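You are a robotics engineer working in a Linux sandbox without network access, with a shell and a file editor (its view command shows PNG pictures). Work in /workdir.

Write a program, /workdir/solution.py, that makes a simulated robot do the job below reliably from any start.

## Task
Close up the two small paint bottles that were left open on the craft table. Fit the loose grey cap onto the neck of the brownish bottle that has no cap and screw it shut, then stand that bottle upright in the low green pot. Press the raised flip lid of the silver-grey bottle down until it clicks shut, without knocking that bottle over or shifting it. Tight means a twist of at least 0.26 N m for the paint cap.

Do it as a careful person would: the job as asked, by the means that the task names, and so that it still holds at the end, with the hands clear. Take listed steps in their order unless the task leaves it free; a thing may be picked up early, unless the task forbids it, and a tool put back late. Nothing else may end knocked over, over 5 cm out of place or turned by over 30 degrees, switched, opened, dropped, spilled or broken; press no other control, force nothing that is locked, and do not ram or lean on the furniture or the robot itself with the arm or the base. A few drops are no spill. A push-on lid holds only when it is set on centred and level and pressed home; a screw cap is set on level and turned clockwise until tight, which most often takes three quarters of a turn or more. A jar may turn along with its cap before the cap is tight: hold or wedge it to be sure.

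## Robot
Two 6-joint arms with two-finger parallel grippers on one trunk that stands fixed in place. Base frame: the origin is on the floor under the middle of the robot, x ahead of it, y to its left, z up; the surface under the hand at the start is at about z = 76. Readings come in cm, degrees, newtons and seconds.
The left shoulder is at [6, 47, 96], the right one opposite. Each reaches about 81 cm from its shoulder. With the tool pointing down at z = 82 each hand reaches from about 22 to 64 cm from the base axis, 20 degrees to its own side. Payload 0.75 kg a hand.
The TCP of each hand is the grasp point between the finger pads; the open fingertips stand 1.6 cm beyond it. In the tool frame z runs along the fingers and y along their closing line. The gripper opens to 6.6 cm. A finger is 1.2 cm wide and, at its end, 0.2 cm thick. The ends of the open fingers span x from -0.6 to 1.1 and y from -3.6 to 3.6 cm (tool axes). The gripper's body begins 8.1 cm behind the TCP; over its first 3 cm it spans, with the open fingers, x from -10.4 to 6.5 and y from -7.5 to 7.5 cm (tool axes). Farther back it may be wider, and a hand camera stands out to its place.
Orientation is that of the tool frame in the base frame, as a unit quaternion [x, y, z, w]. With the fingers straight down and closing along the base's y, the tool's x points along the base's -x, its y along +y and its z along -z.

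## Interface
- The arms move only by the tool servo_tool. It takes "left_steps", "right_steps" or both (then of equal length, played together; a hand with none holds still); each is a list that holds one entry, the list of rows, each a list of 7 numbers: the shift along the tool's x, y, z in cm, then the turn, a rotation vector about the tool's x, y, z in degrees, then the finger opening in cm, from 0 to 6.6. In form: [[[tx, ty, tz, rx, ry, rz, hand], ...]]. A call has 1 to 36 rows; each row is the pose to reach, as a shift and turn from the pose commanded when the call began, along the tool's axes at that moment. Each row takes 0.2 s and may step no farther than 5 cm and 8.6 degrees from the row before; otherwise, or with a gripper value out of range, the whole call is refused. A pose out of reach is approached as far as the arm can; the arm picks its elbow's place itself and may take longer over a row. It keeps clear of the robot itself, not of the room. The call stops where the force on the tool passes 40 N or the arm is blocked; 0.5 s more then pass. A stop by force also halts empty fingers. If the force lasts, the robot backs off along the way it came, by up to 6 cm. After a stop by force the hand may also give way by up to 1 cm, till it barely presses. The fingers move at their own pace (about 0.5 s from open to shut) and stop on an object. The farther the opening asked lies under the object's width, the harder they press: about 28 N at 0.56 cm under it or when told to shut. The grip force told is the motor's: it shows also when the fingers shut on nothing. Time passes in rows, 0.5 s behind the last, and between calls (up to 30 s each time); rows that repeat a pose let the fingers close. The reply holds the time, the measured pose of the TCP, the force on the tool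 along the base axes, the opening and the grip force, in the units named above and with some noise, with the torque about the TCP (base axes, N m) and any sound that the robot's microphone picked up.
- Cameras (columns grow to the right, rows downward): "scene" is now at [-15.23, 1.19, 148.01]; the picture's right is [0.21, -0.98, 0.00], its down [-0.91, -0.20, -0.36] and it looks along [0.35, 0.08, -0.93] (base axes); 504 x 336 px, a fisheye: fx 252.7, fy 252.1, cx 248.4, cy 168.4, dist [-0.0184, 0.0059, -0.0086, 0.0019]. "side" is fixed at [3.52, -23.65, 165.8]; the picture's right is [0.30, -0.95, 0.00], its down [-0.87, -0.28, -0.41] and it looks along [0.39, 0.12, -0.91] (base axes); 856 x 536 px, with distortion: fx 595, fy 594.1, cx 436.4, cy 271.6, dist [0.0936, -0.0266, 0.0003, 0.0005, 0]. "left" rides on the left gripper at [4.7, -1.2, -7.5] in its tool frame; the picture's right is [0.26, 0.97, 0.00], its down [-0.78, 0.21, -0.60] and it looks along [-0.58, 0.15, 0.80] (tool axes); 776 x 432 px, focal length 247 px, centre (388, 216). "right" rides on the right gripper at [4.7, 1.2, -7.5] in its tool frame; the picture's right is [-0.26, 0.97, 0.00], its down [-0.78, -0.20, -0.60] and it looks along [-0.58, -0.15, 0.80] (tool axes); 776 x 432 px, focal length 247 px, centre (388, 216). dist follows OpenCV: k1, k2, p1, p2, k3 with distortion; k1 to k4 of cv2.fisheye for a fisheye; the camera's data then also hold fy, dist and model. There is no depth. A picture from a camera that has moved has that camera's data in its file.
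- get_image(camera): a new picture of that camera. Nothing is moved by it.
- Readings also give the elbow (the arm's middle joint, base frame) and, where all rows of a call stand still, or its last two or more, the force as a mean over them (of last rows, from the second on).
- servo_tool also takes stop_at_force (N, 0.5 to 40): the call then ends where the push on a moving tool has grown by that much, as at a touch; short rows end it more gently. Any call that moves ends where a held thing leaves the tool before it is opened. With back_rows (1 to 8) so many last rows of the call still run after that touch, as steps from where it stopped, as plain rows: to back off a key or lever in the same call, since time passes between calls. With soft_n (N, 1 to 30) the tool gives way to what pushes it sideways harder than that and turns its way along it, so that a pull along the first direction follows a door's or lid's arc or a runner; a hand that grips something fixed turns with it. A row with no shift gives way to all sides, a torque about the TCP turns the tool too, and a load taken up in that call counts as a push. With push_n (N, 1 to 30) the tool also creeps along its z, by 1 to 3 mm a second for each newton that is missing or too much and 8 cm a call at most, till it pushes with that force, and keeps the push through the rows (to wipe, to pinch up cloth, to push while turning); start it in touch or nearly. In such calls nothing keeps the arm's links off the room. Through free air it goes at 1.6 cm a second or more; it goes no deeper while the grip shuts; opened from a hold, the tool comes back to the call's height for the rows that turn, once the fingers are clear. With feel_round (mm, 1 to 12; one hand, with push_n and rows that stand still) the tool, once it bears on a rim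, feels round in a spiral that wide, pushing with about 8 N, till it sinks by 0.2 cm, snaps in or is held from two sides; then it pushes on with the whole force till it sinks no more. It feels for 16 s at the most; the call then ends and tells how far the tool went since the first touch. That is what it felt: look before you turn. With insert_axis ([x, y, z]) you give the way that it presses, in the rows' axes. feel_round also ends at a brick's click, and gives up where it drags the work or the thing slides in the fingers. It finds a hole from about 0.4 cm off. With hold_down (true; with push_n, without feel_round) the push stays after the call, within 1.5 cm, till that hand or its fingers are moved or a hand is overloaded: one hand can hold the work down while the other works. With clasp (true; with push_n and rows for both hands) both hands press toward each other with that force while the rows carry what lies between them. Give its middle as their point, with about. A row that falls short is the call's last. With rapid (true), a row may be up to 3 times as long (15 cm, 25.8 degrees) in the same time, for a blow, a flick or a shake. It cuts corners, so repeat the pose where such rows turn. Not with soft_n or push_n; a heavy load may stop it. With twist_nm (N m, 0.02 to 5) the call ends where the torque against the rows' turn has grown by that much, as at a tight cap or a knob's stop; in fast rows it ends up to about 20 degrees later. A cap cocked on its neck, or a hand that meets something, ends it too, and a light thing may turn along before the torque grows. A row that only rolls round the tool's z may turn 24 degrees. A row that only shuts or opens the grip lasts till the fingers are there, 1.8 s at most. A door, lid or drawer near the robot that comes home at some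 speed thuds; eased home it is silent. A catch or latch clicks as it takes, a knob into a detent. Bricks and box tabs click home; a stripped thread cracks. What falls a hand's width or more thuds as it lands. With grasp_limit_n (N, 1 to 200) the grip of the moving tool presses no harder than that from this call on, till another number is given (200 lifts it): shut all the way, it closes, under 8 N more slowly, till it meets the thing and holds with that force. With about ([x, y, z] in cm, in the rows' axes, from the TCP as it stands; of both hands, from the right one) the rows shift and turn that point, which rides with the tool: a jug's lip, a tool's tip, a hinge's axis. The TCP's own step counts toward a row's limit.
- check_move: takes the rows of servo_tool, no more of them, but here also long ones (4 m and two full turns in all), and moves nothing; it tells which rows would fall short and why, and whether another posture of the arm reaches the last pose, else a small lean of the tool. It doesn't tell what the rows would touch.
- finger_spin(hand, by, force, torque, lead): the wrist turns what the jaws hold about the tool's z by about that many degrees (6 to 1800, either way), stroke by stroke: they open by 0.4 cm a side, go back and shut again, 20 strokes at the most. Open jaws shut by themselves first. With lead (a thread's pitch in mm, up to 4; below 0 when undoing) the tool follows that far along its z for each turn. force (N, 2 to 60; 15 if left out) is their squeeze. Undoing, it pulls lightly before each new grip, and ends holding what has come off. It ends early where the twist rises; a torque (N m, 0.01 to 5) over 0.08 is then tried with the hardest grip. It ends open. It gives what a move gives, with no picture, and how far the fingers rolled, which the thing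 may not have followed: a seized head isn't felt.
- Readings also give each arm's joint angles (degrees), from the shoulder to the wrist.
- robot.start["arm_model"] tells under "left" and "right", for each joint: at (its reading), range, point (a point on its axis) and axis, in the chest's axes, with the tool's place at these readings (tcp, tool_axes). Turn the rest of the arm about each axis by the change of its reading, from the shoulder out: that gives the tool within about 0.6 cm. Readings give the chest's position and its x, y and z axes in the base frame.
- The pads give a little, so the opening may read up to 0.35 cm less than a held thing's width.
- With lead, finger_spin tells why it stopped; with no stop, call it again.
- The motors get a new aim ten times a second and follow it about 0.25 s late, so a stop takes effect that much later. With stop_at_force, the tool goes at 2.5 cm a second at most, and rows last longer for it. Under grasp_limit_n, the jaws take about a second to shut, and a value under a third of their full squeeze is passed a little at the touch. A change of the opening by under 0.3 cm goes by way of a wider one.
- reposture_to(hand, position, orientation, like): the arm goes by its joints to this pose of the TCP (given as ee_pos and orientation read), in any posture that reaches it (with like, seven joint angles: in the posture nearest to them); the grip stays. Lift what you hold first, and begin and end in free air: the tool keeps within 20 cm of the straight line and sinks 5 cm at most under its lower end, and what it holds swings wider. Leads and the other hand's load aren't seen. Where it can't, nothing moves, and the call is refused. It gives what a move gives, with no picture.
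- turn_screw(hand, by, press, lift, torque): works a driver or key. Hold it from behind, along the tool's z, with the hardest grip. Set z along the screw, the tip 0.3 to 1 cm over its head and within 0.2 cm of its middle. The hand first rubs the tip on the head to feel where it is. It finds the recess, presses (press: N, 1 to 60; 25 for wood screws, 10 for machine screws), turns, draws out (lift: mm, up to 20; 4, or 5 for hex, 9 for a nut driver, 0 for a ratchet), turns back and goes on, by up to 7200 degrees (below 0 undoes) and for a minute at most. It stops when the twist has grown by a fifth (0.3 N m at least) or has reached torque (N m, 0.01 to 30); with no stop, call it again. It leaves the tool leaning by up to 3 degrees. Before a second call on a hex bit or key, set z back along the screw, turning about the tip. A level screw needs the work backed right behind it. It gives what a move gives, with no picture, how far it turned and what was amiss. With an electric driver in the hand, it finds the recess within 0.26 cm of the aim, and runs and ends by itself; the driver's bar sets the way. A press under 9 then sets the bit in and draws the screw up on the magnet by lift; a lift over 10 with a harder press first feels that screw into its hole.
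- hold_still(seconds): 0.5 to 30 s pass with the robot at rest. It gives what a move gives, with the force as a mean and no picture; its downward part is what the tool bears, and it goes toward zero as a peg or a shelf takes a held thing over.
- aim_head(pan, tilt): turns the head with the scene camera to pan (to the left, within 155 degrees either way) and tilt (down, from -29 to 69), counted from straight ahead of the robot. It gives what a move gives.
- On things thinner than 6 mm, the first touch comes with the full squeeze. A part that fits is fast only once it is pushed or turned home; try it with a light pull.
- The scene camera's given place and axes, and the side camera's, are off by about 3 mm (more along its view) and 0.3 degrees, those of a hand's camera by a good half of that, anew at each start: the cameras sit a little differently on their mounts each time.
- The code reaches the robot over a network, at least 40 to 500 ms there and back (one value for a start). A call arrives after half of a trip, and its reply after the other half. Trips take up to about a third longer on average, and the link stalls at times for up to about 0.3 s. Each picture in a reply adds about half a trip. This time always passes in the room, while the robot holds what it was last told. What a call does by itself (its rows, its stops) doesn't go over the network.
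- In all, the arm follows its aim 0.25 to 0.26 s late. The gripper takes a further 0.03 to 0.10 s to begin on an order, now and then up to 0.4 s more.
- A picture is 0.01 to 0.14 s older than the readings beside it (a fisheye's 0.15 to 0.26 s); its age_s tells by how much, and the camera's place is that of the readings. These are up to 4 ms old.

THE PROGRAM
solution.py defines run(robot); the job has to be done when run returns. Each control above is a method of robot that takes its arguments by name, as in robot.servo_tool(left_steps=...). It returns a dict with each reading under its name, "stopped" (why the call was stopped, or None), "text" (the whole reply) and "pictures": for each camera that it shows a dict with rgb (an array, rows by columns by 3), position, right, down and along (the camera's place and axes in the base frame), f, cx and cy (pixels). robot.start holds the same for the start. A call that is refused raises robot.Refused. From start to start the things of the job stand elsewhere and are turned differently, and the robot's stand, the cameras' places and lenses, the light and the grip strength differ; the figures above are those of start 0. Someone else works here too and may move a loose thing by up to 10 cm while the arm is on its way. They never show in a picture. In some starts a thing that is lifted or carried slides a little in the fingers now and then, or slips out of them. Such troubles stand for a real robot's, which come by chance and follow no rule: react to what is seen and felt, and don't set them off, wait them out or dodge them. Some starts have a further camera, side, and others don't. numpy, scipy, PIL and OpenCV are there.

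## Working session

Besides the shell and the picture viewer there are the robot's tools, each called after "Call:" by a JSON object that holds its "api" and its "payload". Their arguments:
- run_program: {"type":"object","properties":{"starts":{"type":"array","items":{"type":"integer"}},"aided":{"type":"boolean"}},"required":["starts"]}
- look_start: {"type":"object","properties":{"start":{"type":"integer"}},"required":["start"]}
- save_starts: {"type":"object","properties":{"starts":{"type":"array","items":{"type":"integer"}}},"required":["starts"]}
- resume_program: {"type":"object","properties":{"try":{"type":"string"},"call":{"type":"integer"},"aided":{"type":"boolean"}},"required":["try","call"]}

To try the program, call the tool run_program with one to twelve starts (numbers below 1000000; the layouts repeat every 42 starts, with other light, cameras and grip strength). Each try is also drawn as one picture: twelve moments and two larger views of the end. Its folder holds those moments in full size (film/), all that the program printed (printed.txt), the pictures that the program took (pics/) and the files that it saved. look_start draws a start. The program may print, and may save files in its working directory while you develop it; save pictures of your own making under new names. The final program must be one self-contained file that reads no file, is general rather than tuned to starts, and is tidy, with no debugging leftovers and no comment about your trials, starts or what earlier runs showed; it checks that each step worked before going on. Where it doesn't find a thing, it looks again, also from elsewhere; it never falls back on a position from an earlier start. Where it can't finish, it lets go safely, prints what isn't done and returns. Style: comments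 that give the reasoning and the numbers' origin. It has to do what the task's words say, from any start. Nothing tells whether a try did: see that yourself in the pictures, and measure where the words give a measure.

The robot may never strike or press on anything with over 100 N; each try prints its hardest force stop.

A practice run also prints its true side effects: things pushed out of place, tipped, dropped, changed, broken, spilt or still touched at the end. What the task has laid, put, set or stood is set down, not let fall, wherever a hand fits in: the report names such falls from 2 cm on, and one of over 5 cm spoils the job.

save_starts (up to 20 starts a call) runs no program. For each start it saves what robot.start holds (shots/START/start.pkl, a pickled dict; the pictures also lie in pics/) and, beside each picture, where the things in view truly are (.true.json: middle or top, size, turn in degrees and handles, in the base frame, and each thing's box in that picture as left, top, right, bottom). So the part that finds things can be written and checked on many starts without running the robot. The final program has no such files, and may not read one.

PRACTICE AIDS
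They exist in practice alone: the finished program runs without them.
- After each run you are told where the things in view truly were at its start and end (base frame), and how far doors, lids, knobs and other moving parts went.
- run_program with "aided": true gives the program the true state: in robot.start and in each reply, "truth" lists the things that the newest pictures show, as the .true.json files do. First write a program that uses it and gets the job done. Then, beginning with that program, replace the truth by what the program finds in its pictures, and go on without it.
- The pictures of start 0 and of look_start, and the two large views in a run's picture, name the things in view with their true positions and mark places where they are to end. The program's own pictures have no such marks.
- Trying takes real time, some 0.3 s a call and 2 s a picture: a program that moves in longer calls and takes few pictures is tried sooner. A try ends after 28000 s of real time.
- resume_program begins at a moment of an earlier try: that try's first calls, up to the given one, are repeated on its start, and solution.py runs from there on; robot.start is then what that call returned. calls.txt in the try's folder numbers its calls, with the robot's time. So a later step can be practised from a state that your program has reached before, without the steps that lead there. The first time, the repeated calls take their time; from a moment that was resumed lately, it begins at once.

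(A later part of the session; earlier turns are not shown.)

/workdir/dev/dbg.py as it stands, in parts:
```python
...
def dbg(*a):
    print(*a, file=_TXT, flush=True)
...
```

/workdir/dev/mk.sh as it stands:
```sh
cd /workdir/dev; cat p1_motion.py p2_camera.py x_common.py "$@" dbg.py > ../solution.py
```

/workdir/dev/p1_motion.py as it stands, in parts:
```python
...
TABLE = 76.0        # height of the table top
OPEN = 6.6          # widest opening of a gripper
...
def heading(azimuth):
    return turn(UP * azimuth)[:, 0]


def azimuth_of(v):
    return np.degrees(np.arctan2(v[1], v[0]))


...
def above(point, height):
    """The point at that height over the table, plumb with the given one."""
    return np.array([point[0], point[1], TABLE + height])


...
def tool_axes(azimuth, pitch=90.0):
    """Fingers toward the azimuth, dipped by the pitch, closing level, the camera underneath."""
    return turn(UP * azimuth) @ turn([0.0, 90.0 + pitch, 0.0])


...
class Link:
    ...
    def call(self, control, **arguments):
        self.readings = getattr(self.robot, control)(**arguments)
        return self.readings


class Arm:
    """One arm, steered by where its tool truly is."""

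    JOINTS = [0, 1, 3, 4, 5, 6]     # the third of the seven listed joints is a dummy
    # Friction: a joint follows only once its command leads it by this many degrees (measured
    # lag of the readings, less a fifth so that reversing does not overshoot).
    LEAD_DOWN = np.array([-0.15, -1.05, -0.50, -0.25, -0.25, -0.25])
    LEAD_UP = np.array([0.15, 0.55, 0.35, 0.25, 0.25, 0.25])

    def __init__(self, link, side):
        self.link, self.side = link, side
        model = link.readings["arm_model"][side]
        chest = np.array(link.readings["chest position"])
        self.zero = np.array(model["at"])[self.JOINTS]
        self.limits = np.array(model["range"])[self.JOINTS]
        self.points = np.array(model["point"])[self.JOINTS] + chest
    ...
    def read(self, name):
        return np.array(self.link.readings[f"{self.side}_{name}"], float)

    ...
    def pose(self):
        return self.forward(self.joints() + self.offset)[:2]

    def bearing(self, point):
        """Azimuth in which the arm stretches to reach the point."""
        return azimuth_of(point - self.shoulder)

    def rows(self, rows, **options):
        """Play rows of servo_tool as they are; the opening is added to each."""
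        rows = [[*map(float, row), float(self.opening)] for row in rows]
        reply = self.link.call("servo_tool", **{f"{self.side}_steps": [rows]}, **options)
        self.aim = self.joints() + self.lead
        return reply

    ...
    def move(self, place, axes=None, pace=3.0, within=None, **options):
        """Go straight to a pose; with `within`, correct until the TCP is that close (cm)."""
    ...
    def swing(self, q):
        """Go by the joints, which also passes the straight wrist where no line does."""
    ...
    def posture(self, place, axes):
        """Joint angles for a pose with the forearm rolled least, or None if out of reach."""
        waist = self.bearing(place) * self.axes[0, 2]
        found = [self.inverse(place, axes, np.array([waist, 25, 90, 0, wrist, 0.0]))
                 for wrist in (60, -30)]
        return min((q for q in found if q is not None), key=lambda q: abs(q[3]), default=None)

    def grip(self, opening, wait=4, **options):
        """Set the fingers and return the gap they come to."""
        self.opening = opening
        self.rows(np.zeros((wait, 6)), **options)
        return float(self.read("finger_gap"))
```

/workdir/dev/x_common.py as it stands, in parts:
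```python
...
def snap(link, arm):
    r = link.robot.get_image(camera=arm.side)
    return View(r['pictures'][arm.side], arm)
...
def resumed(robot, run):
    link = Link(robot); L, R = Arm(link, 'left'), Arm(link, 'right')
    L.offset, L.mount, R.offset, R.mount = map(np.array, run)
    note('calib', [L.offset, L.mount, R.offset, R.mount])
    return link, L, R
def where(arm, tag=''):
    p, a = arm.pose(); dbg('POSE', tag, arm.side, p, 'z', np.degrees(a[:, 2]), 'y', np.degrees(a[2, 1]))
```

View /tmp/a.png

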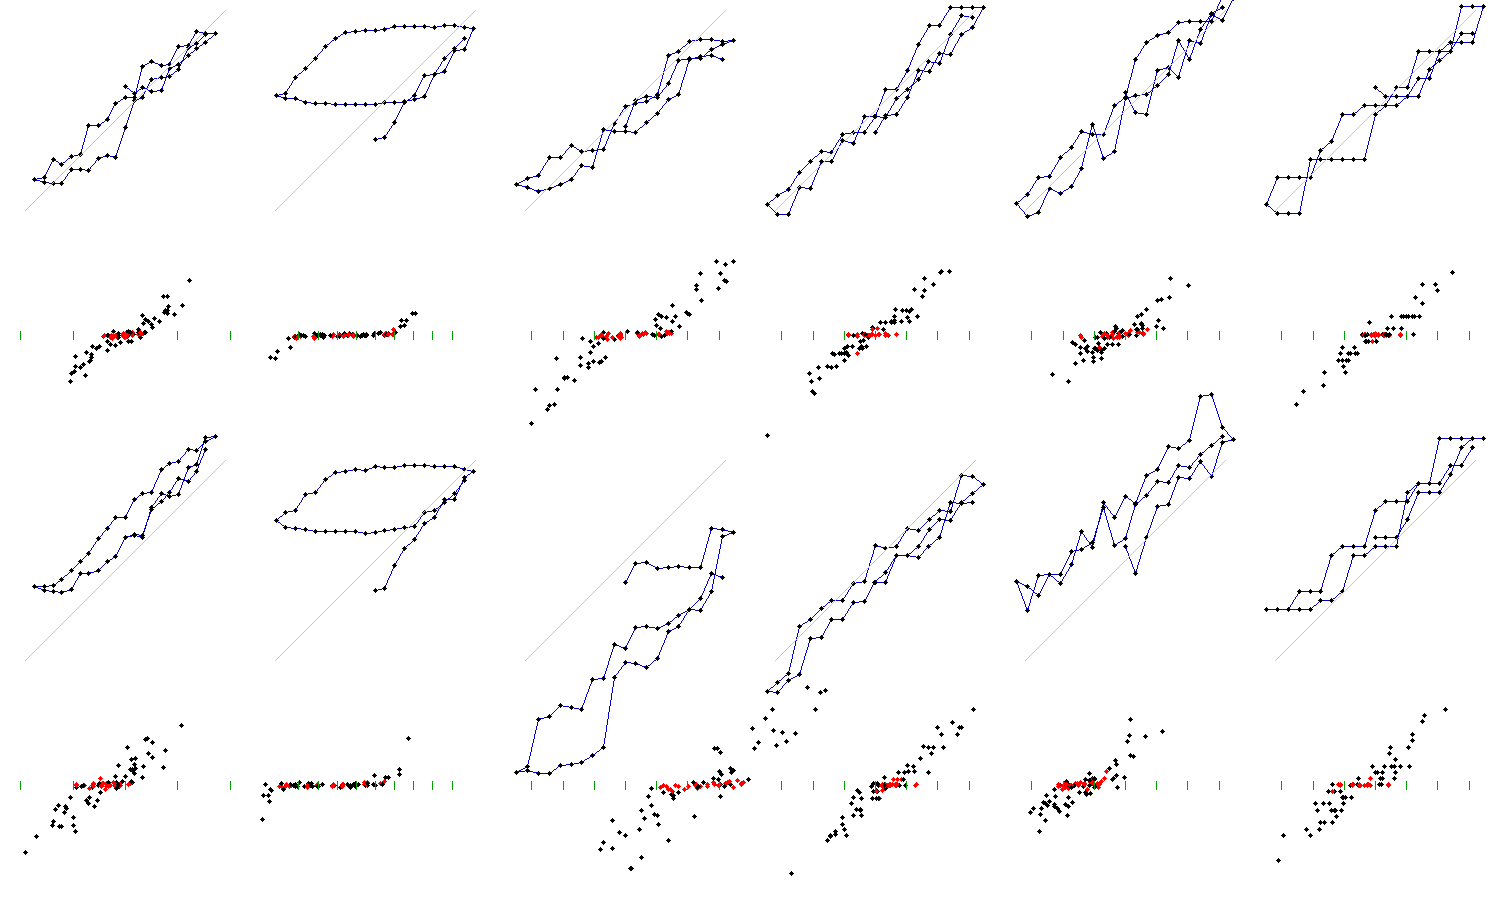

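```bash
cd /workdir/dev; python3 - <<'E'
s=open('p1_motion.py').read()
s=s.replace("[-0.15, -1.05, -0.50, -0.25, -0.25, -0.25]","[-0.06, -1.45, -0.25, -0.1, -0.1, -0.1]").replace("[0.15, 0.55, 0.35, 0.25, 0.25, 0.25]","[0.06, 0.45, 0.25, 0.1, 0.1, 0.1]")
open('p1_motion.py','w').write(s)
E
cat >> x_common.py <<'E'
CAL0 = [[1.4,-1.12,0.71,-2.16,-0.37,2.66],[.08,0,-.24,0,0,0],[-1.55,0.01,-0.37,3.94,2.12,-0.4],[-.04,-.02,-.24,0,0,0]]
def tr(link, *show):
    T = link.readings['truth']; o = {}
    for t in T:
        n = t['name']
        if n == 'water pot' and 'centre' in t: o['pot'] = t
        elif n == 'silver paint bottle': o['silver'] = t
        elif n == 'silver bottle flip lid': o['lid'] = t
        elif n == 'stone taupe paint bottle': o['brown'] = t
        elif n == 'stone taupe bottle flip lid': o['caplid'] = t
    for t in T:
        if t['name'] == 'paint cap' and 'caplid' in o and np.linalg.norm(np.array(t['centre']) - o['caplid']['centre']) < 2.5: o['cap'] = t
    if show: dbg('TRUE', *[(k, [b for a, b in o.get(k, {}).items() if a in ('centre', 'yaw', 'tilt', 'now')]) for k in show])
    return {k: np.array(v['centre']) for k, v in o.items()}
E
cat > x3.py <<'E'
def run(robot):
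    link, L, R = resumed(robot, CAL0)
    link.call('aim_head', pan=-14, tilt=50)
    L.move(np.array([34, 16, 98.]), tool_axes(-50, 55)); robot.get_image(camera='scene')
    link.call('hold_still', seconds=.5)
    b = tr(link)['brown']; W = np.array([35, -4, TABLE])
    ax = tool_axes(R.bearing(b), 70)
    R.move(above(b, 6.5) - 8 * ax[:, 2], ax, within=.15)
    R.move(above(b, 6.5), ax, pace=1, within=.1); where(R)
    R.grip(0); tr(link, 'brown')
    R.move(above(b, 7.3), ax, pace=.5, within=.2)
    R.move(above(W, 7.3), ax, pace=1, within=.2); tr(link, 'brown')
    R.move(above(W, 6.5), ax, pace=.3, within=.1); where(R); tr(link, 'brown')
    R.grip(OPEN)
    R.move(above(W, 6.5) - 7 * ax[:, 2], ax, pace=1.5)
    o = tr(link, 'brown', 'cap'); c = o['cap']; b = o['brown']
    ax = tool_axes(0)
    R.move(above(c, 15), ax)
    la = tool_axes(L.bearing(b), 13); back = heading(L.bearing(b))
    L.move(above(b, 19) - 8 * back, tool_axes(L.bearing(b), 55))
    L.swing(L.posture(above(b, 10) - 8 * back, la)); where(L)
    L.move(above(b, 5.5) - 5 * back, la, pace=1.5, within=.2)
    L.move(above(b, 5.5) - .2 * back, la, pace=1, within=.1); where(L)
    L.grip(0); tr(link, 'brown', 'cap')
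    R.move(above(c, 6), ax, within=.15)
    R.move(above(c, 2.0), ax, pace=.8, within=.08); where(R)
    R.grip(0); tr(link, 'cap')
    R.move(above(c, 13.5), ax, pace=2); where(R); tr(link, 'cap')
    ax = tool_axes(L.bearing(b) + 30)
    R.move(above(b, 13.5), ax, within=.15); where(R); o = tr(link, 'cap', 'brown')
    t = o['brown'] - o['cap'] + R.pose()[0]
    R.move(above(t, 11.9), ax, pace=.5, within=.08); where(R); tr(link, 'cap', 'brown'); snap(link, L)
    for sg in (1, -1):
        robot.check_move(right_steps=[[[0, 0, 1.9, 0, 0, sg * a, 0] for a in range(0, 241, 15)]])
    R.rows(np.zeros((10, 6)), push_n=8, feel_round=3); where(R); tr(link, 'cap', 'brown'); snap(link, L); snap(link, R)
    link.call('finger_spin', hand='right', by=180, force=25, lead=3); where(R); tr(link, 'cap', 'brown'); snap(link, L)
    link.call('finger_spin', hand='right', by=720, force=25, lead=3, torque=.35); where(R); tr(link, 'cap', 'brown'); snap(link, L)
E
sh mk.sh x3.py
```

```text
(no output)
```

Call:
{"api": "run_program", "payload": {"starts": [0], "aided": true}}

```text
start 0: the program ran to its end; ended at 165 s after 52 calls; force stops 0; side effects: paint taupe is still touched; picture: runs/007_start0/film.png
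truly, at the start (base frame, cm): stone taupe paint bottle middle [43.7, -17.0, 80.7], turned -36.0 degrees; water pot top [34.3, -37.6, 76.4], turned -153.0 degrees; silver bottle flip lid middle [48.2, -1.4, 87.2], turned to 70.0 degrees (shut 0.0, open 150.0); paint cap middle [47.0, -1.0, 84.9], turned 180.0 degrees; silver paint bottle middle [47.0, -1.0, 80.7], turned 180.0 degrees; water pot middle [34.3, -37.6, 79.2], turned -153.0 degrees; stone taupe bottle flip lid middle [47.0, -27.0, 78.0], turned to -0.0 degrees (shut 0.0, open 150.0); paint cap middle [47.0, -27.0, 76.8], turned 180.0 degrees; flat paintbrush middle [57.8, -19.7, 77.2], turned 0.0 degrees; red paint dish middle [45.0, -63.0, 77.3], turned 180.0 degrees; blank canvas middle [63.0, -56.0, 76.8], turned -92.0 degrees; clay heart middle [64.4, -11.6, 77.4], turned 180.0 degrees; tea biscuit middle [67.5, 18.8, 79.2], turned 177.0 degrees; tea biscuit middle [68.2, 17.2, 79.0], turned 177.0 degrees; grape middle [69.1, 14.1, 78.5], turned 180.0 degrees; grape middle [70.4, 13.3, 79.9], turned 180.0 degrees
truly, at the end (base frame, cm): stone taupe paint bottle middle [35.4, -4.3, 80.8], turned -39.0 degrees; water pot top [34.3, -37.6, 76.4], turned -153.0 degrees; silver bottle flip lid middle [48.2, -1.4, 87.2], turned to 70.0 degrees (shut 0.0, open 150.0); paint cap middle [35.6, -4.6, 85.2], turned 88.0 degrees; stone taupe bottle flip lid middle [35.6, -4.6, 86.4], turned to -0.0 degrees (shut 0.0, open 150.0); paint cap middle [47.0, -1.0, 84.9], turned 180.0 degrees; silver paint bottle middle [47.0, -1.0, 80.7], turned 180.0 degrees; flat paintbrush middle [57.8, -19.7, 77.2], turned 0.0 degrees; clay heart middle [64.4, -11.6, 77.4], turned 180.0 degrees; water pot middle [34.3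, -37.6, 79.2], turned -153.0 degrees; grape middle [69.1, 14.1, 78.5], turned 180.0 degrees; clay flower middle [69.9, -21.9, 78.9], turned 180.0 degrees; grape middle [70.4, 13.3, 79.9], turned 180.0 degrees; tea biscuit middle [68.2, 17.2, 79.0], turned 177.0 degrees; grape middle [71.7, 11.6, 80.7], turned 180.0 degrees; tea biscuit middle [67.5, 18.8, 79.2], turned 177.0 degrees
truly, parts that move: silver bottle flip lid turns from 0 (shut) to 150 (open) degrees: 70 at the start, 70 to 70 on the way, 70 at the end; stone taupe bottle flip lid turns from 0 (shut) to 150 (open) degrees: -0 at the start, -0 to -0 on the way, -0 at the end; raw sienna bottle flip lid turns from 0 (shut) to 150 (open) degrees: 0 at the start, 0 to 0 on the way, 0 at the end
```

```bash
cd /workdir/runs/007_start0; grep -v 'servo_' dbg.txt | cut -c1-600; grep -B1 POSE dbg.txt | grep -o '#[0-9]*' | tr '\n' ' '; grep feel dbg.txt; ls pics/*png
```

```text
  #1 aim_he r t 1.4 p [42.8, -37.48, 107.4] q6 14.4 F [-4.0, -1.5, -3.9] T [0.16, -0.27, 0.05] g 6.59 0.0 {'pan': -14, 'tilt': 50}  
  #3 pic scene
  #4 hold_s r t 5.6 p [42.8, -37.48, 107.42] q6 14.4 F [-2.7, 0.0, -2.3] T [0.13, -0.21, 0.01] g 6.59 0.0 {'seconds': 0.5}  {'left_mean force': [8.83, -11.08, 0.84], 'right_mean force': [-2.63, -0.76, -2.26]}
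POSE  right [ 43.76 -16.97  82.47] z [ 15.24  12.42 -53.82] y 0.29997801467545865
TRUE ('brown', [[43.9, -17.4, 80.7], -38.0, 0])
TRUE ('brown', [[35.3, -4.3, 81.6], -37.0, 1])
POSE  right [35.03 -3.98 82.55] z [ 15.49  12.13 -53.81] y -0.12375591590691845
TRUE ('brown', [[35.3, -4.4, 80.7], -38.0, 0])
TRUE ('brown', [[35.3, -4.5, 80.7], -38.0, 0]) ('cap', [[47.0, -27.0, 76.8], 180.0, 0])
POSE  left [31.28  2.1  86.12] z [ 27.57 -48.51 -13.02] y -0.06468756776311935
POSE  left [35.19 -4.34 81.43] z [ 27.75 -48.41 -13.01] y 0.030693101380541432
TRUE ('brown', [[35.2, -4.5, 80.7], -38.0, 0]) ('cap', [[47.0, -27.0, 76.8], 180.0, 0])
POSE  right [ 46.94 -26.98  77.99] z [ -0.27   0.22 -57.29] y 0.22096184343694467
TRUE ('cap', [[47.1, -27.2, 76.9], -180.0, 1])
POSE  right [ 46.84 -27.    89.16] z [ -0.42   0.22 -57.29] y 0.21515115277479974
TRUE ('cap', [[46.9, -27.2, 88.0], 180.0, 1])
POSE  right [35.26 -4.56 89.56] z [  0.01  -0.32 -57.29] y -0.2699448893459524
TRUE ('cap', [[35.4, -4.6, 88.3], 149.0, 1]) ('brown', [[35.1, -4.5, 80.7], -38.0, 0])
POSE  right [34.94 -4.45 87.93] z [ -0.05  -0.07 -57.3 ] y -0.08704081671202822
TRUE ('cap', [[35.1, -4.5, 86.7], 150.0, 1]) ('brown', [[35.1, -4.5, 80.7], -38.0, 0])
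  #43 pic left
  #44 check_move right hand would fall short: row 8, 9, 10, 11, 12, 13, 14, 15, 16, 17 (row 8: joint 6 at its end (1 is at the shoulder); short by 0.1 cm and 16.0 degrees; another posture of the arm reaches the last pose)
  #45 check_move every row is in reach
POSE  right [35.04 -4.21 86.4 ] z [  0.46   0.15 -57.29] y 0.3653251912338381
TRUE ('cap', [[35.2, -4.3, 85.2], 149.0, 1]) ('brown', [[35.2, -4.4, 80.7], -39.0, 1])
  #47 pic left
  #48 pic right
  #49 finger r t 102.7 p [35.02, -3.78, 86.07] q6 175.2 F [-5.7, -4.7, 0.6] T [-0.11, -0.18, 0.05] g 2.62 24.1 {'hand': 'right', 'by': 180, 'force': 25, 'lead': 3} the arm has no room for the strokes {'fingers rolled': 63.0, 'strokes': 4}
POSE  right [34.8  -4.31 86.22] z [ -0.95   0.53 -57.29] y -1.0836142367533381
TRUE ('cap', [[35.4, -4.4, 85.2], 89.0, 1]) ('brown', [[35.3, -4.3, 80.8], -39.0, 1])
  #50 pic left
  #51 finger r t 164.6 p [35.74, -3.65, 83.78] q6 174.2 F [4.3, 4.5, 4.6] T [-0.04, 0.1, 0.06] g 6.58 0.0 {'hand': 'right', 'by': 720, 'force': 25, 'lead': 3, 'torque': 0.35}  {'left_mean force': [0.33, 1.47, 0.05], 'right_mean force': [3.98, 4.44, 4.96], 'fingers rolled': 3.0, 'strokes': 3}
POSE  right [35.56 -4.16 83.96] z [ -2.24   1.7  -57.23] y -2.794364288693801
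TRUE ('cap', [[35.6, -4.6, 85.2], 88.0, 4]) ('brown', [[35.4, -4.3, 80.8], -39.0, 4])
  #52 pic left
cpu 0.717829206
#9 #16 #21 #27 #36 #38 #40 #42 #46 #49 #51   #46 servo_ r t 75.3 p [35.25, -3.65, 86.29] q6 86.8 F [0.8, 0.5, 2.6] T [0.16, 0.11, 0.0] g 2.6 27.5 {'push_n': 8, 'feel_round': 3} stopped in row 10 (right hand): it sank and bears again, or is held from two sides; the commanded pose is now the measured one {'left_mean force': [0.86, -0.53, 0.77], 'right_mean force': [-0.13, -0.08, 12.04], 'the right tool went since the first touch': [-0.04, 0.04, -1.06], 'stopped in row 10 (right hand)': 'it sank and bears again, or is held from two sides; the commanded pose is now the measured one'}
pics/000_left.png
pics/000_right.png
pics/000_scene.png
pics/000_side.png
pics/003_scene.png
pics/052_left.png
pics/057_left.png
pics/058_right.png
pics/061_left.png
pics/064_left.png
```

```bash
cd /workdir/dev; cat > x4.py <<'E'
def roll(arm, by, step=10, dz=0, **kw):
    n = int(np.ceil(abs(by) / step))
    return arm.rows([[0, 0, dz * i / n, 0, 0, by * i / n] for i in range(1, n + 1)], **kw)
def run(robot):
    link, L, R = resumed(robot, CAL0); L.opening = R.opening = 0
    roll(R, 30, push_n=5, twist_nm=.3); where(R); tr(link, 'cap', 'brown')
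    for k in range(7):
        R.grip(4.2, 2)
        roll(R, -80, 20); where(R)
        R.grip(0, 3); tr(link, 'cap', 'brown')
        r = roll(R, 80, push_n=5, twist_nm=.3); where(R); tr(link, 'cap', 'brown')
        if r['stopped']: break
    snap(link, L); robot.get_image(camera='scene');  robot.get_image(camera='side')
    for k in range(10):
        roll(R, 2); tr(link, 'cap', 'brown'); dbg(L.read('wrist_torque'))
E
sh mk.sh x4.py
```

```text
(no output)
```

Call:
{"api": "resume_program", "payload": {"try": "007_start0", "call": 46, "aided": true}}

```text
start 0: the program ran to its end; ended at 129 s after 42 calls; force stops 0; side effects: paint taupe is still touched; paint taupe/cap is still touched; picture: runs/008_start0/film.png
truly, at the start (base frame, cm): stone taupe paint bottle middle [43.7, -17.0, 80.7], turned -36.0 degrees; water pot top [34.3, -37.6, 76.4], turned -153.0 degrees; silver bottle flip lid middle [48.2, -1.4, 87.2], turned to 70.0 degrees (shut 0.0, open 150.0); paint cap middle [47.0, -1.0, 84.9], turned 180.0 degrees; silver paint bottle middle [47.0, -1.0, 80.7], turned 180.0 degrees; water pot middle [34.3, -37.6, 79.2], turned -153.0 degrees; stone taupe bottle flip lid middle [47.0, -27.0, 78.0], turned to -0.0 degrees (shut 0.0, open 150.0); paint cap middle [47.0, -27.0, 76.8], turned 180.0 degrees; flat paintbrush middle [57.8, -19.7, 77.2], turned 0.0 degrees; red paint dish middle [45.0, -63.0, 77.3], turned 180.0 degrees; blank canvas middle [63.0, -56.0, 76.8], turned -92.0 degrees; clay heart middle [64.4, -11.6, 77.4], turned 180.0 degrees; tea biscuit middle [67.5, 18.8, 79.2], turned 177.0 degrees; tea biscuit middle [68.2, 17.2, 79.0], turned 177.0 degrees; grape middle [69.1, 14.1, 78.5], turned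 180.0 degrees; grape middle [70.4, 13.3, 79.9], turned 180.0 degrees
truly, at the end (base frame, cm): stone taupe paint bottle middle [33.8, -4.6, 80.9], turned -46.0 degrees; water pot top [34.3, -37.6, 76.4], turned -153.0 degrees; silver bottle flip lid middle [48.2, -1.4, 87.2], turned to 70.0 degrees (shut 0.0, open 150.0); stone taupe bottle flip lid middle [36.2, -9.5, 81.7], turned to -0.0 degrees (shut 0.0, open 150.0); silver paint bottle middle [47.0, -1.0, 80.7], turned 180.0 degrees; paint cap middle [47.0, -1.0, 84.9], turned 180.0 degrees; flat paintbrush middle [57.8, -19.7, 77.2], turned 0.0 degrees; clay heart middle [64.4, -11.6, 77.4], turned 180.0 degrees; water pot middle [34.3, -37.6, 79.2], turned -153.0 degrees; clay flower middle [69.9, -21.9, 78.9], turned 180.0 degrees; grape middle [69.1, 14.1, 78.5], turned 180.0 degrees; grape middle [70.4, 13.3, 79.9], turned 180.0 degrees; tea biscuit middle [68.2, 17.2, 79.0], turned 177.0 degrees; grape middle [71.7, 11.6, 80.7], turned 180.0 degrees; tea biscuit middle [67.5, 18.8, 79.2], turned 177.0 degrees; grape middle [71.4, 14.9, 80.6], turned 180.0 degrees
truly, parts that move: silver bottle flip lid turns from 0 (shut) to 150 (open) degrees: 70 at the start, 70 to 70 on the way, 70 at the end; stone taupe bottle flip lid turns from 0 (shut) to 150 (open) degrees: -0 at the start, -0 to 1.9 on the way, -0 at the end; raw sienna bottle flip lid turns from 0 (shut) to 150 (open) degrees: 0 at the start, 0 to 0 on the way, 0 at the end
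```

```bash
cd /workdir/runs/008*; pwd; cut -c1-400 dbg.txt | sed "s/'left_mean force[^]]*], //; s/{'push_n': 5, 'twist_nm': 0.3}//; s/ y [-0-9.]*$//" | tr -s ' '; ls pics/*png
```

```text
/workdir/runs/008_start0
 #1 servo_ r t 76.5 p [35.38, -3.66, 86.26] q6 115.9 F [5.5, 10.5, 13.2] T [-0.74, 0.53, 0.07] g 2.62 27.7 
POSE right [35.17 -4.22 86.37] z [ 0.64 0.41 -57.29]
TRUE ('cap', [[35.4, -4.2, 85.2], 120.0, 0]) ('brown', [[35.4, -4.2, 80.7], -39.0, 1])
 #2 servo_ r t 77.7 p [35.41, -3.55, 86.22] q6 116.6 F [0.8, 0.4, 4.0] T [-0.21, 0.27, -0.01] g 4.21 0.1 
 #3 servo_ r t 79.0 p [35.63, -3.63, 86.14] q6 37.8 F [1.4, -3.1, 5.4] T [0.19, 0.5, -0.21] g 4.21 0.0 
POSE right [35.43 -4.2 86.24] z [ 0.91 0.86 -57.28]
 #4 servo_ r t 80.4 p [35.6, -3.55, 86.21] q6 37.2 F [-2.9, -7.7, 2.4] T [0.62, 0.07, -0.04] g 2.63 27.9 
TRUE ('cap', [[35.3, -4.6, 85.2], 120.0, 3]) ('brown', [[35.2, -4.4, 80.8], -40.0, 3])
 #5 servo_ r t 83.8 p [35.68, -3.87, 86.1] q6 115.9 F [-3.3, -8.3, 7.4] T [-0.21, 0.08, 0.16] g 2.65 28.1 
POSE right [35.47 -4.44 86.2 ] z [ 0.8 0.34 -57.29]
TRUE ('cap', [[35.6, -4.2, 85.1], 41.0, 2]) ('brown', [[35.6, -4.1, 80.7], -39.0, 1])
 #6 servo_ r t 85.0 p [35.51, -3.61, 86.03] q6 116.5 F [-0.1, -1.3, 4.6] T [-0.35, 0.08, 0.05] g 4.24 0.1 
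 #7 servo_ r t 86.4 p [35.81, -3.71, 86.04] q6 38.1 F [1.1, -6.4, 6.3] T [0.52, 0.31, -0.24] g 4.24 0.1 
POSE right [35.61 -4.28 86.14] z [ 0.96 0.93 -57.28]
 #8 servo_ r t 87.7 p [35.76, -3.56, 86.07] q6 37.5 F [5.6, 5.0, 7.4] T [0.53, 1.05, -0.2] g 2.62 27.9 
TRUE ('cap', [[35.2, -4.7, 85.2], 40.0, 3]) ('brown', [[35.1, -4.4, 80.8], -41.0, 3])
 #9 servo_ r t 90.3 p [35.81, -3.93, 85.88] q6 116.1 F [4.0, 1.7, 11.6] T [-0.71, 0.38, 0.09] g 2.6 28.3 
POSE right [35.6 -4.5 85.98] z [ 1.08 0.36 -57.28]
TRUE ('cap', [[35.6, -4.0, 85.0], -38.0, 0]) ('brown', [[35.6, -4.0, 80.7], -40.0, 0])
 #10 servo_ r t 91.3 p [35.57, -3.57, 85.65] q6 116.6 F [0.1, 0.6, 5.2] T [-0.35, 0.12, 0.03] g 4.21 0.0 
 #11 servo_ r t 92.7 p [36.06, -3.84, 85.38] q6 39.1 F [0.5, -7.5, 2.4] T [0.38, 0.84, -0.5] g 4.28 2.0 
POSE right [35.86 -4.41 85.49] z [ 0.8 1.01 -57.28]
 #12 servo_ r t 94.3 p [36.28, -3.66, 85.7] q6 37.2 F [1.5, 1.8, 0.6] T [-0.12, 0.1, 0.0] g 0.0 22.2 stopped in row 3 (right hand): the held thing left the tool; the commanded pose is now the measured one {'stopped in row 3 (right hand)': 'the held thing left the tool; the commanded pose is now the measured one'}
TRUE ('cap', [[34.0, -5.3, 85.1], -45.0, 4]) ('brown', [[34.0, -5.0, 80.8], -45.0, 4])
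 #13 servo_ r t 96.4 p [36.71, -3.4, 84.72] q6 116.9 F [0.2, 1.5, 4.7] T [-0.08, 0.06, -0.02] g 0.0 22.3 
POSE right [36.55 -4. 84.79] z [ 2.45 2.16 -57.2 ]
TRUE ('cap', [[33.9, -5.3, 85.1], -45.0, 3]) ('brown', [[34.0, -5.0, 80.8], -45.0, 3])
 #14 servo_ r t 97.6 p [37.13, -3.24, 85.04] q6 117.7 F [8.1, 8.5, 7.2] T [-0.38, 0.64, -0.11] g 4.07 0.0 
 #15 servo_ r t 99.0 p [36.87, -3.26, 84.81] q6 38.3 F [2.9, 1.7, 5.1] T [-0.03, 0.18, -0.19] g 4.26 0.8 
POSE right [36.72 -3.87 84.88] z [ 2.74 2.61 -57.17]
 #16 servo_ r t 100.4 p [36.73, -3.34, 84.65] q6 37.3 F [0.8, -0.4, 3.4] T [0.24, -0.16, 0.05] g 0.0 19.7 
TRUE ('cap', [[34.9, -7.5, 84.5], -48.0, 36]) ('brown', [[33.9, -5.1, 81.1], -55.0, 36])
 #17 servo_ r t 102.6 p [36.92, -3.28, 82.76] q6 117.0 F [3.3, 4.5, 5.9] T [-0.35, 0.11, 0.03] g 0.0 19.1 
POSE right [36.79 -3.9 82.82] z [ 2.73 2.18 -57.19]
TRUE ('cap', [[34.9, -7.4, 84.5], -48.0, 37]) ('brown', [[33.9, -5.0, 81.0], -55.0, 37])
 #18 servo_ r t 103.8 p [37.26, -3.22, 82.77] q6 117.5 F [1.0, -2.5, 3.3] T [0.4, -0.06, -0.07] g 4.09 0.0 
 #19 servo_ r t 105.2 p [37.15, -3.24, 82.72] q6 38.8 F [-1.3, -6.1, 4.2] T [0.12, 0.27, -0.35] g 4.26 0.4 
POSE right [37.03 -3.86 82.79] z [ 2.65 2.68 -57.17]
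 #20 servo_ r t 106.5 p [36.94, -3.3, 82.52] q6 37.4 F [1.0, -0.1, 4.1] T [0.11, -0.16, 0.03] g 0.0 21.9 
TRUE ('cap', [[35.3, -8.2, 83.4], -46.0, 57]) ('brown', [[33.8, -4.9, 81.0], -54.0, 57])
 #21 servo_ r t 108.8 p [37.31, -3.49, 81.56] q6 117.0 F [0.1, -3.9, 6.0] T [0.02, 0.14, 0.02] g 0.0 22.1 
POSE right [37.19 -4.12 81.63] z [ 2.61 2.13 -57.2 ]
TRUE ('cap', [[35.6, -8.0, 83.3], -46.0, 57]) ('brown', [[34.0, -4.7, 80.9], -54.0, 57])
 #22 servo_ r t 110.0 p [37.65, -3.42, 81.62] q6 117.7 F [7.9, 5.1, 6.0] T [-0.33, 0.25, -0.08] g 4.14 0.0 
 #23 servo_ r t 111.4 p [37.36, -3.17, 81.52] q6 39.1 F [1.2, -2.3, 4.8] T [0.56, -0.09, -0.46] g 4.28 0.8 
POSE right [37.26 -3.8 81.58] z [ 2.96 2.76 -57.15]
 #24 servo_ r t 112.8 p [37.13, -3.2, 81.41] q6 37.7 F [-0.5, -2.9, 3.6] T [0.36, -0.04, -0.05] g 0.0 19.6 
TRUE ('cap', [[35.3, -8.6, 82.4], -41.0, 72]) ('brown', [[33.6, -4.9, 81.0], -54.0, 72])
 #25 servo_ r t 115.0 p [37.81, -3.77, 80.19] q6 116.4 F [-4.4, -14.5, 7.1] T [0.34, 0.07, 0.09] g 0.0 19.3 
POSE right [37.7 -4.41 80.25] z [ 2.96 1.67 -57.2 ]
TRUE ('cap', [[35.7, -8.3, 82.3], -41.0, 72]) ('brown', [[33.9, -4.6, 80.9], -55.0, 72])
 #26 servo_ r t 116.2 p [38.17, -3.69, 80.4] q6 117.3 F [2.9, -4.7, 6.6] T [-0.31, 0.32, -0.09] g 4.13 0.1 
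 #27 servo_ r t 117.5 p [37.59, -3.01, 80.27] q6 40.5 F [7.0, 6.2, 6.1] T [-0.25, 0.97, -0.78] g 4.33 2.3 
POSE right [37.51 -3.65 80.33] z [ 3.03 2.89 -57.14]
 #28 servo_ r t 118.9 p [37.45, -3.16, 80.1] q6 37.5 F [4.8, 4.7, 5.5] T [0.02, 0.23, -0.14] g 0.0 21.2 
TRUE ('cap', [[35.1, -8.9, 81.7], -27.0, 81]) ('brown', [[33.3, -5.0, 81.1], -50.0, 81])
 #29 servo_ r t 121.1 p [38.28, -3.88, 79.1] q6 116.5 F [8.7, 0.2, 9.7] T [-0.06, 0.49, 0.1] g 0.0 21.8 
POSE right [38.19 -4.54 79.15] z [ 3.31 1.7 -57.17]
TRUE ('cap', [[35.9, -8.4, 81.6], -28.0, 81]) ('brown', [[34.0, -4.6, 81.0], -53.0, 81])
 #30 pic left
 #31 pic scene
 #32 pic side
 #33 servo_ r t 122.4 p [38.24, -3.94, 79.02] q6 118.5 F [3.9, -6.6, 7.3] T [-0.04, 0.33, 0.19] g 0.0 21.2 
TRUE ('cap', [[35.8, -8.4, 81.6], -28.0, 81]) ('brown', [[34.0, -4.6, 80.9], -53.0, 81])
[-0.19 -0.09 0.09]
 #34 servo_ r t 123.2 p [38.27, -3.93, 79.0] q6 120.5 F [1.6, -7.2, 8.1] T [0.06, 0.3, 0.15] g 0.0 22.0 
TRUE ('cap', [[35.9, -8.4, 81.6], -28.0, 81]) ('brown', [[34.0, -4.6, 80.9], -53.0, 81])
[0.31 0.31 0.06]
 #35 servo_ r t 124.0 p [38.27, -3.96, 78.97] q6 122.3 F [-3.9, -15.8, 7.5] T [0.41, -0.17, 0.32] g 0.0 21.8 
TRUE ('cap', [[35.9, -8.4, 81.6], -28.0, 81]) ('brown', [[34.0, -4.5, 80.9], -54.0, 81])
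[0.3 0.31 0.12]
 #36 servo_ r t 124.8 p [38.27, -3.94, 78.96] q6 124.6 F [1.6, -8.1, 9.0] T [0.14, 0.34, 0.12] g 0.0 21.6 
TRUE ('cap', [[35.9, -8.4, 81.6], -28.0, 81]) ('brown', [[34.0, -4.5, 80.9], -54.0, 81])
[0.25 0.3 0.1 ]
 #37 servo_ r t 125.5 p [38.27, -3.94, 78.95] q6 126.8 F [2.7, -7.3, 7.2] T [0.01, 0.33, 0.14] g 0.0 21.1 
TRUE ('cap', [[35.9, -8.4, 81.6], -28.0, 81]) ('brown', [[34.0, -4.5, 80.9], -54.0, 81])
[0.29 0.39 0.16]
 #38 servo_ r t 126.3 p [38.25, -3.92, 78.94] q6 128.5 F [2.9, -8.1, 8.2] T [0.02, 0.36, 0.14] g 0.0 21.4 
TRUE ('cap', [[35.8, -8.4, 81.6], -28.0, 81]) ('brown', [[34.0, -4.6, 80.9], -53.0, 81])
[0.38 0.38 0.03]
 #39 servo_ r t 127.1 p [38.22, -3.89, 78.92] q6 130.9 F [0.9, -8.7, 6.4] T [-0.05, 0.33, 0.12] g 0.0 20.9 
TRUE ('cap', [[35.8, -8.5, 81.6], -26.0, 81]) ('brown', [[33.9, -4.6, 80.9], -50.0, 81])
[ 0.66 0.5 -0.06]
 #40 servo_ r t 127.9 p [38.25, -3.87, 78.92] q6 132.4 F [9.1, 1.8, 7.7] T [-0.18, 0.56, 0.16] g 0.0 21.4 
TRUE ('cap', [[35.8, -8.4, 81.6], -25.0, 81]) ('brown', [[33.9, -4.6, 80.9], -48.0, 81])
[ 0.57 0.42 -0.12]
 #41 servo_ r t 128.7 p [38.32, -3.9, 78.91] q6 134.4 F [8.7, -0.6, 7.3] T [-0.17, 0.53, 0.16] g 0.0 21.0 
TRUE ('cap', [[35.7, -8.5, 81.6], -24.0, 81]) ('brown', [[33.8, -4.6, 80.9], -47.0, 81])
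[ 0.6 0.33 -0.23]
 #42 servo_ r t 129.4 p [38.32, -3.98, 78.93] q6 136.0 F [6.2, -3.0, 7.8] T [-0.33, 0.33, 0.35] g 0.0 20.9 
TRUE ('cap', [[35.7, -8.5, 81.6], -24.0, 81]) ('brown', [[33.8, -4.6, 80.9], -46.0, 81])
[ 0.63 0.29 -0.28]
cpu 0.2595594630000001
pics/095_left.png
pics/096_scene.png
pics/097_side.png
```

```bash
cd /workdir/dev; cat > x4.py <<'E'
def roll(arm, by, step=10, dz=0, **kw):
    n = int(np.ceil(abs(by) / step))
    return arm.rows([[0, 0, dz * i / n, 0, 0, by * i / n] for i in range(1, n + 1)], **kw)
def st(link, L, R, tag):
    T = {}
    for t in link.readings['truth']:
        if t['name'] == 'stone taupe paint bottle': T['b'] = t
        if t['name'] == 'paint cap' and t['centre'][0] < 42: T['c'] = t
    dbg('S', tag, R.pose()[0], 'q6', R.read('joint angles')[6], 'Tz', R.read('wrist_torque')[2], 'g', R.read('finger_gap'), *[(t['centre'], t['yaw'], t['tilt']) for k, t in sorted(T.items())], (link.readings['stopped'] or '')[:70], link.readings.get('sound', ''))
def run(robot):
    link, L, R = resumed(robot, CAL0); L.opening = R.opening = 0
    roll(R, 60, twist_nm=.3); st(link, L, R, 'first')
    for k in range(5):
        p = R.pose()[0]
        R.grip(5.5, 2)
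        roll(R, -120, 20)
        c = tr(link)['cap']
        R.move(c + [-.15, .1, 1.2], tool_axes(azimuth_of(-R.pose()[1][:, 0])), within=.08); st(link, L, R, 'open')
        R.grip(0, 3); st(link, L, R, 'shut')
        for j in range(3):
            r = roll(R, 40, 5, twist_nm=.2); st(link, L, R, 'turn')
            if r['stopped']: break
        if r['stopped']: break
    snap(link, L); snap(link, R)
    for k in range(12):
        roll(R, 4, 1); st(link, L, R, 'step')
E
sh mk.sh x4.py
```

```text
(no output)
```

Call:
{"api": "resume_program", "payload": {"try": "007_start0", "call": 46, "aided": true}}

```text
start 0: the program ran to its end; ended at 103 s after 23 calls; force stops 0; side effects: paint taupe is still touched; paint taupe/cap is still touched; paint taupe flip is still touched; picture: runs/009_start0/film.png
truly, at the start (base frame, cm): stone taupe paint bottle middle [43.7, -17.0, 80.7], turned -36.0 degrees; water pot top [34.3, -37.6, 76.4], turned -153.0 degrees; silver bottle flip lid middle [48.2, -1.4, 87.2], turned to 70.0 degrees (shut 0.0, open 150.0); paint cap middle [47.0, -1.0, 84.9], turned 180.0 degrees; silver paint bottle middle [47.0, -1.0, 80.7], turned 180.0 degrees; water pot middle [34.3, -37.6, 79.2], turned -153.0 degrees; stone taupe bottle flip lid middle [47.0, -27.0, 78.0], turned to -0.0 degrees (shut 0.0, open 150.0); paint cap middle [47.0, -27.0, 76.8], turned 180.0 degrees; flat paintbrush middle [57.8, -19.7, 77.2], turned 0.0 degrees; red paint dish middle [45.0, -63.0, 77.3], turned 180.0 degrees; blank canvas middle [63.0, -56.0, 76.8], turned -92.0 degrees; clay heart middle [64.4, -11.6, 77.4], turned 180.0 degrees; tea biscuit middle [67.5, 18.8, 79.2], turned 177.0 degrees; tea biscuit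 middle [68.2, 17.2, 79.0], turned 177.0 degrees; grape middle [69.1, 14.1, 78.5], turned 180.0 degrees; grape middle [70.4, 13.3, 79.9], turned 180.0 degrees
truly, at the end (base frame, cm): stone taupe paint bottle middle [35.3, -4.3, 80.8], turned -39.0 degrees; water pot top [34.3, -37.6, 76.4], turned -153.0 degrees; silver bottle flip lid middle [48.2, -1.4, 87.2], turned to 70.0 degrees (shut 0.0, open 150.0); stone taupe bottle flip lid middle [35.5, -4.5, 86.3], turned to 0.0 degrees (shut 0.0, open 150.0); paint cap middle [35.4, -4.5, 85.2], turned 40.0 degrees; silver paint bottle middle [47.0, -1.0, 80.7], turned 180.0 degrees; flat paintbrush middle [57.8, -19.7, 77.2], turned 0.0 degrees; clay heart middle [64.4, -11.6, 77.4], turned 180.0 degrees; water pot middle [34.3, -37.6, 79.2], turned -153.0 degrees; grape middle [69.1, 14.1, 78.5], turned 180.0 degrees; clay flower middle [69.9, -21.9, 78.9], turned 180.0 degrees; grape middle [70.4, 13.3, 79.9], turned 180.0 degrees; tea biscuit middle [68.2, 17.2, 79.0], turned 177.0 degrees; tea biscuit middle [67.5, 18.8, 79.2], turned 177.0 degrees; grape middle [71.7, 11.6, 80.7], turned 180.0 degrees; grape middle [71.4, 14.9, 80.6], turned 180.0 degrees
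truly, parts that move: silver bottle flip lid turns from 0 (shut) to 150 (open) degrees: 70 at the start, 70 to 70 on the way, 70 at the end; stone taupe bottle flip lid turns from 0 (shut) to 150 (open) degrees: -0 at the start, -0 to -0 on the way, 0 at the end
```

```bash
cd /workdir/runs/009*; grep '^S' dbg.txt | tr -s ' ' | tr -d ',[]'; grep -i 'sound\|heard\|crack\|click' dbg.txt | cut -c1-400
```

```text
S first 34.99 -4.31 86.36 q6 146.4 Tz 0.01 g 2.6 (35.4 -4.2 80.7 -39.0 0) (35.4 -4.2 85.1 90.0 0) 
S open 35.2 -4.2 86.32 q6 27.8 Tz 0.06 g 5.52 (35.3 -4.3 80.7 -39.0 0) (35.3 -4.3 85.1 90.0 0) 
S shut 35.06 -4.18 86.4  q6 27.8 Tz -0.06 g 2.67 (35.2 -4.4 80.8 -40.0 2) (35.3 -4.5 85.2 89.0 2) 
S turn 35.14 -4.15 86.41 q6 29.2 Tz -0.04 g 2.67 (35.3 -4.3 80.8 -39.0 3) (35.4 -4.5 85.2 88.0 3) stopped in row 3 (right hand): the torque grew by the amount asked; th 
S step 35.14 -4.15 86.4  q6 31.5 Tz 0.33 g 2.67 (35.3 -4.3 80.8 -39.0 3) (35.4 -4.5 85.2 85.0 3) 
S step 35.18 -4.15 86.41 q6 34.9 Tz 0.49 g 2.67 (35.3 -4.3 80.8 -39.0 3) (35.5 -4.5 85.2 82.0 3) 
S step 35.17 -4.17 86.4  q6 40.3 Tz 0.01 g 2.67 (35.3 -4.3 80.8 -39.0 3) (35.4 -4.5 85.2 76.0 3) 
S step 35.17 -4.18 86.39 q6 44.4 Tz 0.03 g 2.67 (35.3 -4.3 80.8 -39.0 3) (35.4 -4.5 85.2 72.0 3) 
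S step 35.17 -4.19 86.39 q6 48.5 Tz 0.04 g 2.67 (35.3 -4.3 80.8 -39.0 3) (35.4 -4.5 85.2 68.0 3) 
S step 35.16 -4.2 86.38 q6 52.5 Tz 0.06 g 2.67 (35.3 -4.3 80.8 -39.0 3) (35.4 -4.5 85.2 64.0 3) 
S step 35.16 -4.22 86.42 q6 56.2 Tz 0.03 g 2.67 (35.3 -4.3 80.8 -39.0 3) (35.4 -4.5 85.2 60.0 3) 
S step 35.16 -4.23 86.42 q6 60.3 Tz 0.06 g 2.67 (35.3 -4.3 80.8 -39.0 3) (35.4 -4.5 85.2 56.0 3) 
S step 35.16 -4.24 86.41 q6 64.3 Tz 0.04 g 2.67 (35.3 -4.3 80.8 -39.0 3) (35.4 -4.5 85.2 52.0 3) 
S step 35.16 -4.25 86.41 q6 68.5 Tz 0.05 g 2.67 (35.3 -4.3 80.8 -39.0 3) (35.4 -4.5 85.2 48.0 3) 
S step 35.16 -4.26 86.41 q6 72.6 Tz 0.03 g 2.67 (35.3 -4.3 80.8 -39.0 3) (35.4 -4.5 85.2 44.0 3) 
S step 35.14 -4.29 86.38 q6 76.4 Tz 0.06 g 2.67 (35.3 -4.3 80.8 -39.0 3) (35.4 -4.5 85.2 40.0 3) 
```

```bash
cd /workdir/dev; sed -i 's/roll(R, 60, twist/roll(R, 80, twist/; s/roll(R, -120, 20)/roll(R, -105, 20)/; s/roll(R, 40, 5,/roll(R, 35, 5,/; s/range(5)/range(7)/' x4.py; sh mk.sh x4.py
```

```text
(no output)
```

Call:
{"api": "resume_program", "payload": {"try": "007_start0", "call": 46, "aided": true}}

```text
start 0: the program ran to its end; ended at 134 s after 40 calls; force stops 0; side effects: paint taupe is still touched; paint taupe/cap is still touched; paint taupe flip is still touched; picture: runs/010_start0/film.png
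truly, at the start (base frame, cm): stone taupe paint bottle middle [43.7, -17.0, 80.7], turned -36.0 degrees; water pot top [34.3, -37.6, 76.4], turned -153.0 degrees; silver bottle flip lid middle [48.2, -1.4, 87.2], turned to 70.0 degrees (shut 0.0, open 150.0); paint cap middle [47.0, -1.0, 84.9], turned 180.0 degrees; silver paint bottle middle [47.0, -1.0, 80.7], turned 180.0 degrees; water pot middle [34.3, -37.6, 79.2], turned -153.0 degrees; stone taupe bottle flip lid middle [47.0, -27.0, 78.0], turned to -0.0 degrees (shut 0.0, open 150.0); paint cap middle [47.0, -27.0, 76.8], turned 180.0 degrees; flat paintbrush middle [57.8, -19.7, 77.2], turned 0.0 degrees; red paint dish middle [45.0, -63.0, 77.3], turned 180.0 degrees; blank canvas middle [63.0, -56.0, 76.8], turned -92.0 degrees; clay heart middle [64.4, -11.6, 77.4], turned 180.0 degrees; tea biscuit middle [67.5, 18.8, 79.2], turned 177.0 degrees; tea biscuit middle [68.2, 17.2, 79.0], turned 177.0 degrees; grape middle [69.1, 14.1, 78.5], turned 180.0 degrees; grape middle [70.4, 13.3, 79.9], turned 180.0 degrees
truly, at the end (base frame, cm): stone taupe paint bottle middle [35.1, -3.9, 80.7], turned -55.0 degrees; water pot top [34.3, -37.6, 76.4], turned -153.0 degrees; silver bottle flip lid middle [48.2, -1.4, 87.2], turned to 70.0 degrees (shut 0.0, open 150.0); stone taupe bottle flip lid middle [35.2, -4.0, 86.1], turned to 0.5 degrees (shut 0.0, open 150.0); paint cap middle [35.2, -4.0, 84.9], turned 133.0 degrees; silver paint bottle middle [47.0, -1.0, 80.7], turned 180.0 degrees; flat paintbrush middle [57.8, -19.7, 77.2], turned 0.0 degrees; clay heart middle [64.4, -11.6, 77.4], turned 180.0 degrees; water pot middle [34.3, -37.6, 79.2], turned -153.0 degrees; grape middle [69.1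, 14.1, 78.5], turned 180.0 degrees; clay flower middle [69.9, -21.9, 78.9], turned 180.0 degrees; grape middle [70.4, 13.3, 79.9], turned 180.0 degrees; tea biscuit middle [68.2, 17.2, 79.0], turned 177.0 degrees; tea biscuit middle [67.5, 18.8, 79.2], turned 177.0 degrees; grape middle [71.7, 11.6, 80.7], turned 180.0 degrees; grape middle [71.4, 14.9, 80.6], turned 180.0 degrees
truly, parts that move: silver bottle flip lid turns from 0 (shut) to 150 (open) degrees: 70 at the start, 70 to 70 on the way, 70 at the end; stone taupe bottle flip lid turns from 0 (shut) to 150 (open) degrees: -0 at the start, -0 to 0.9 on the way, 0.5 at the end
```

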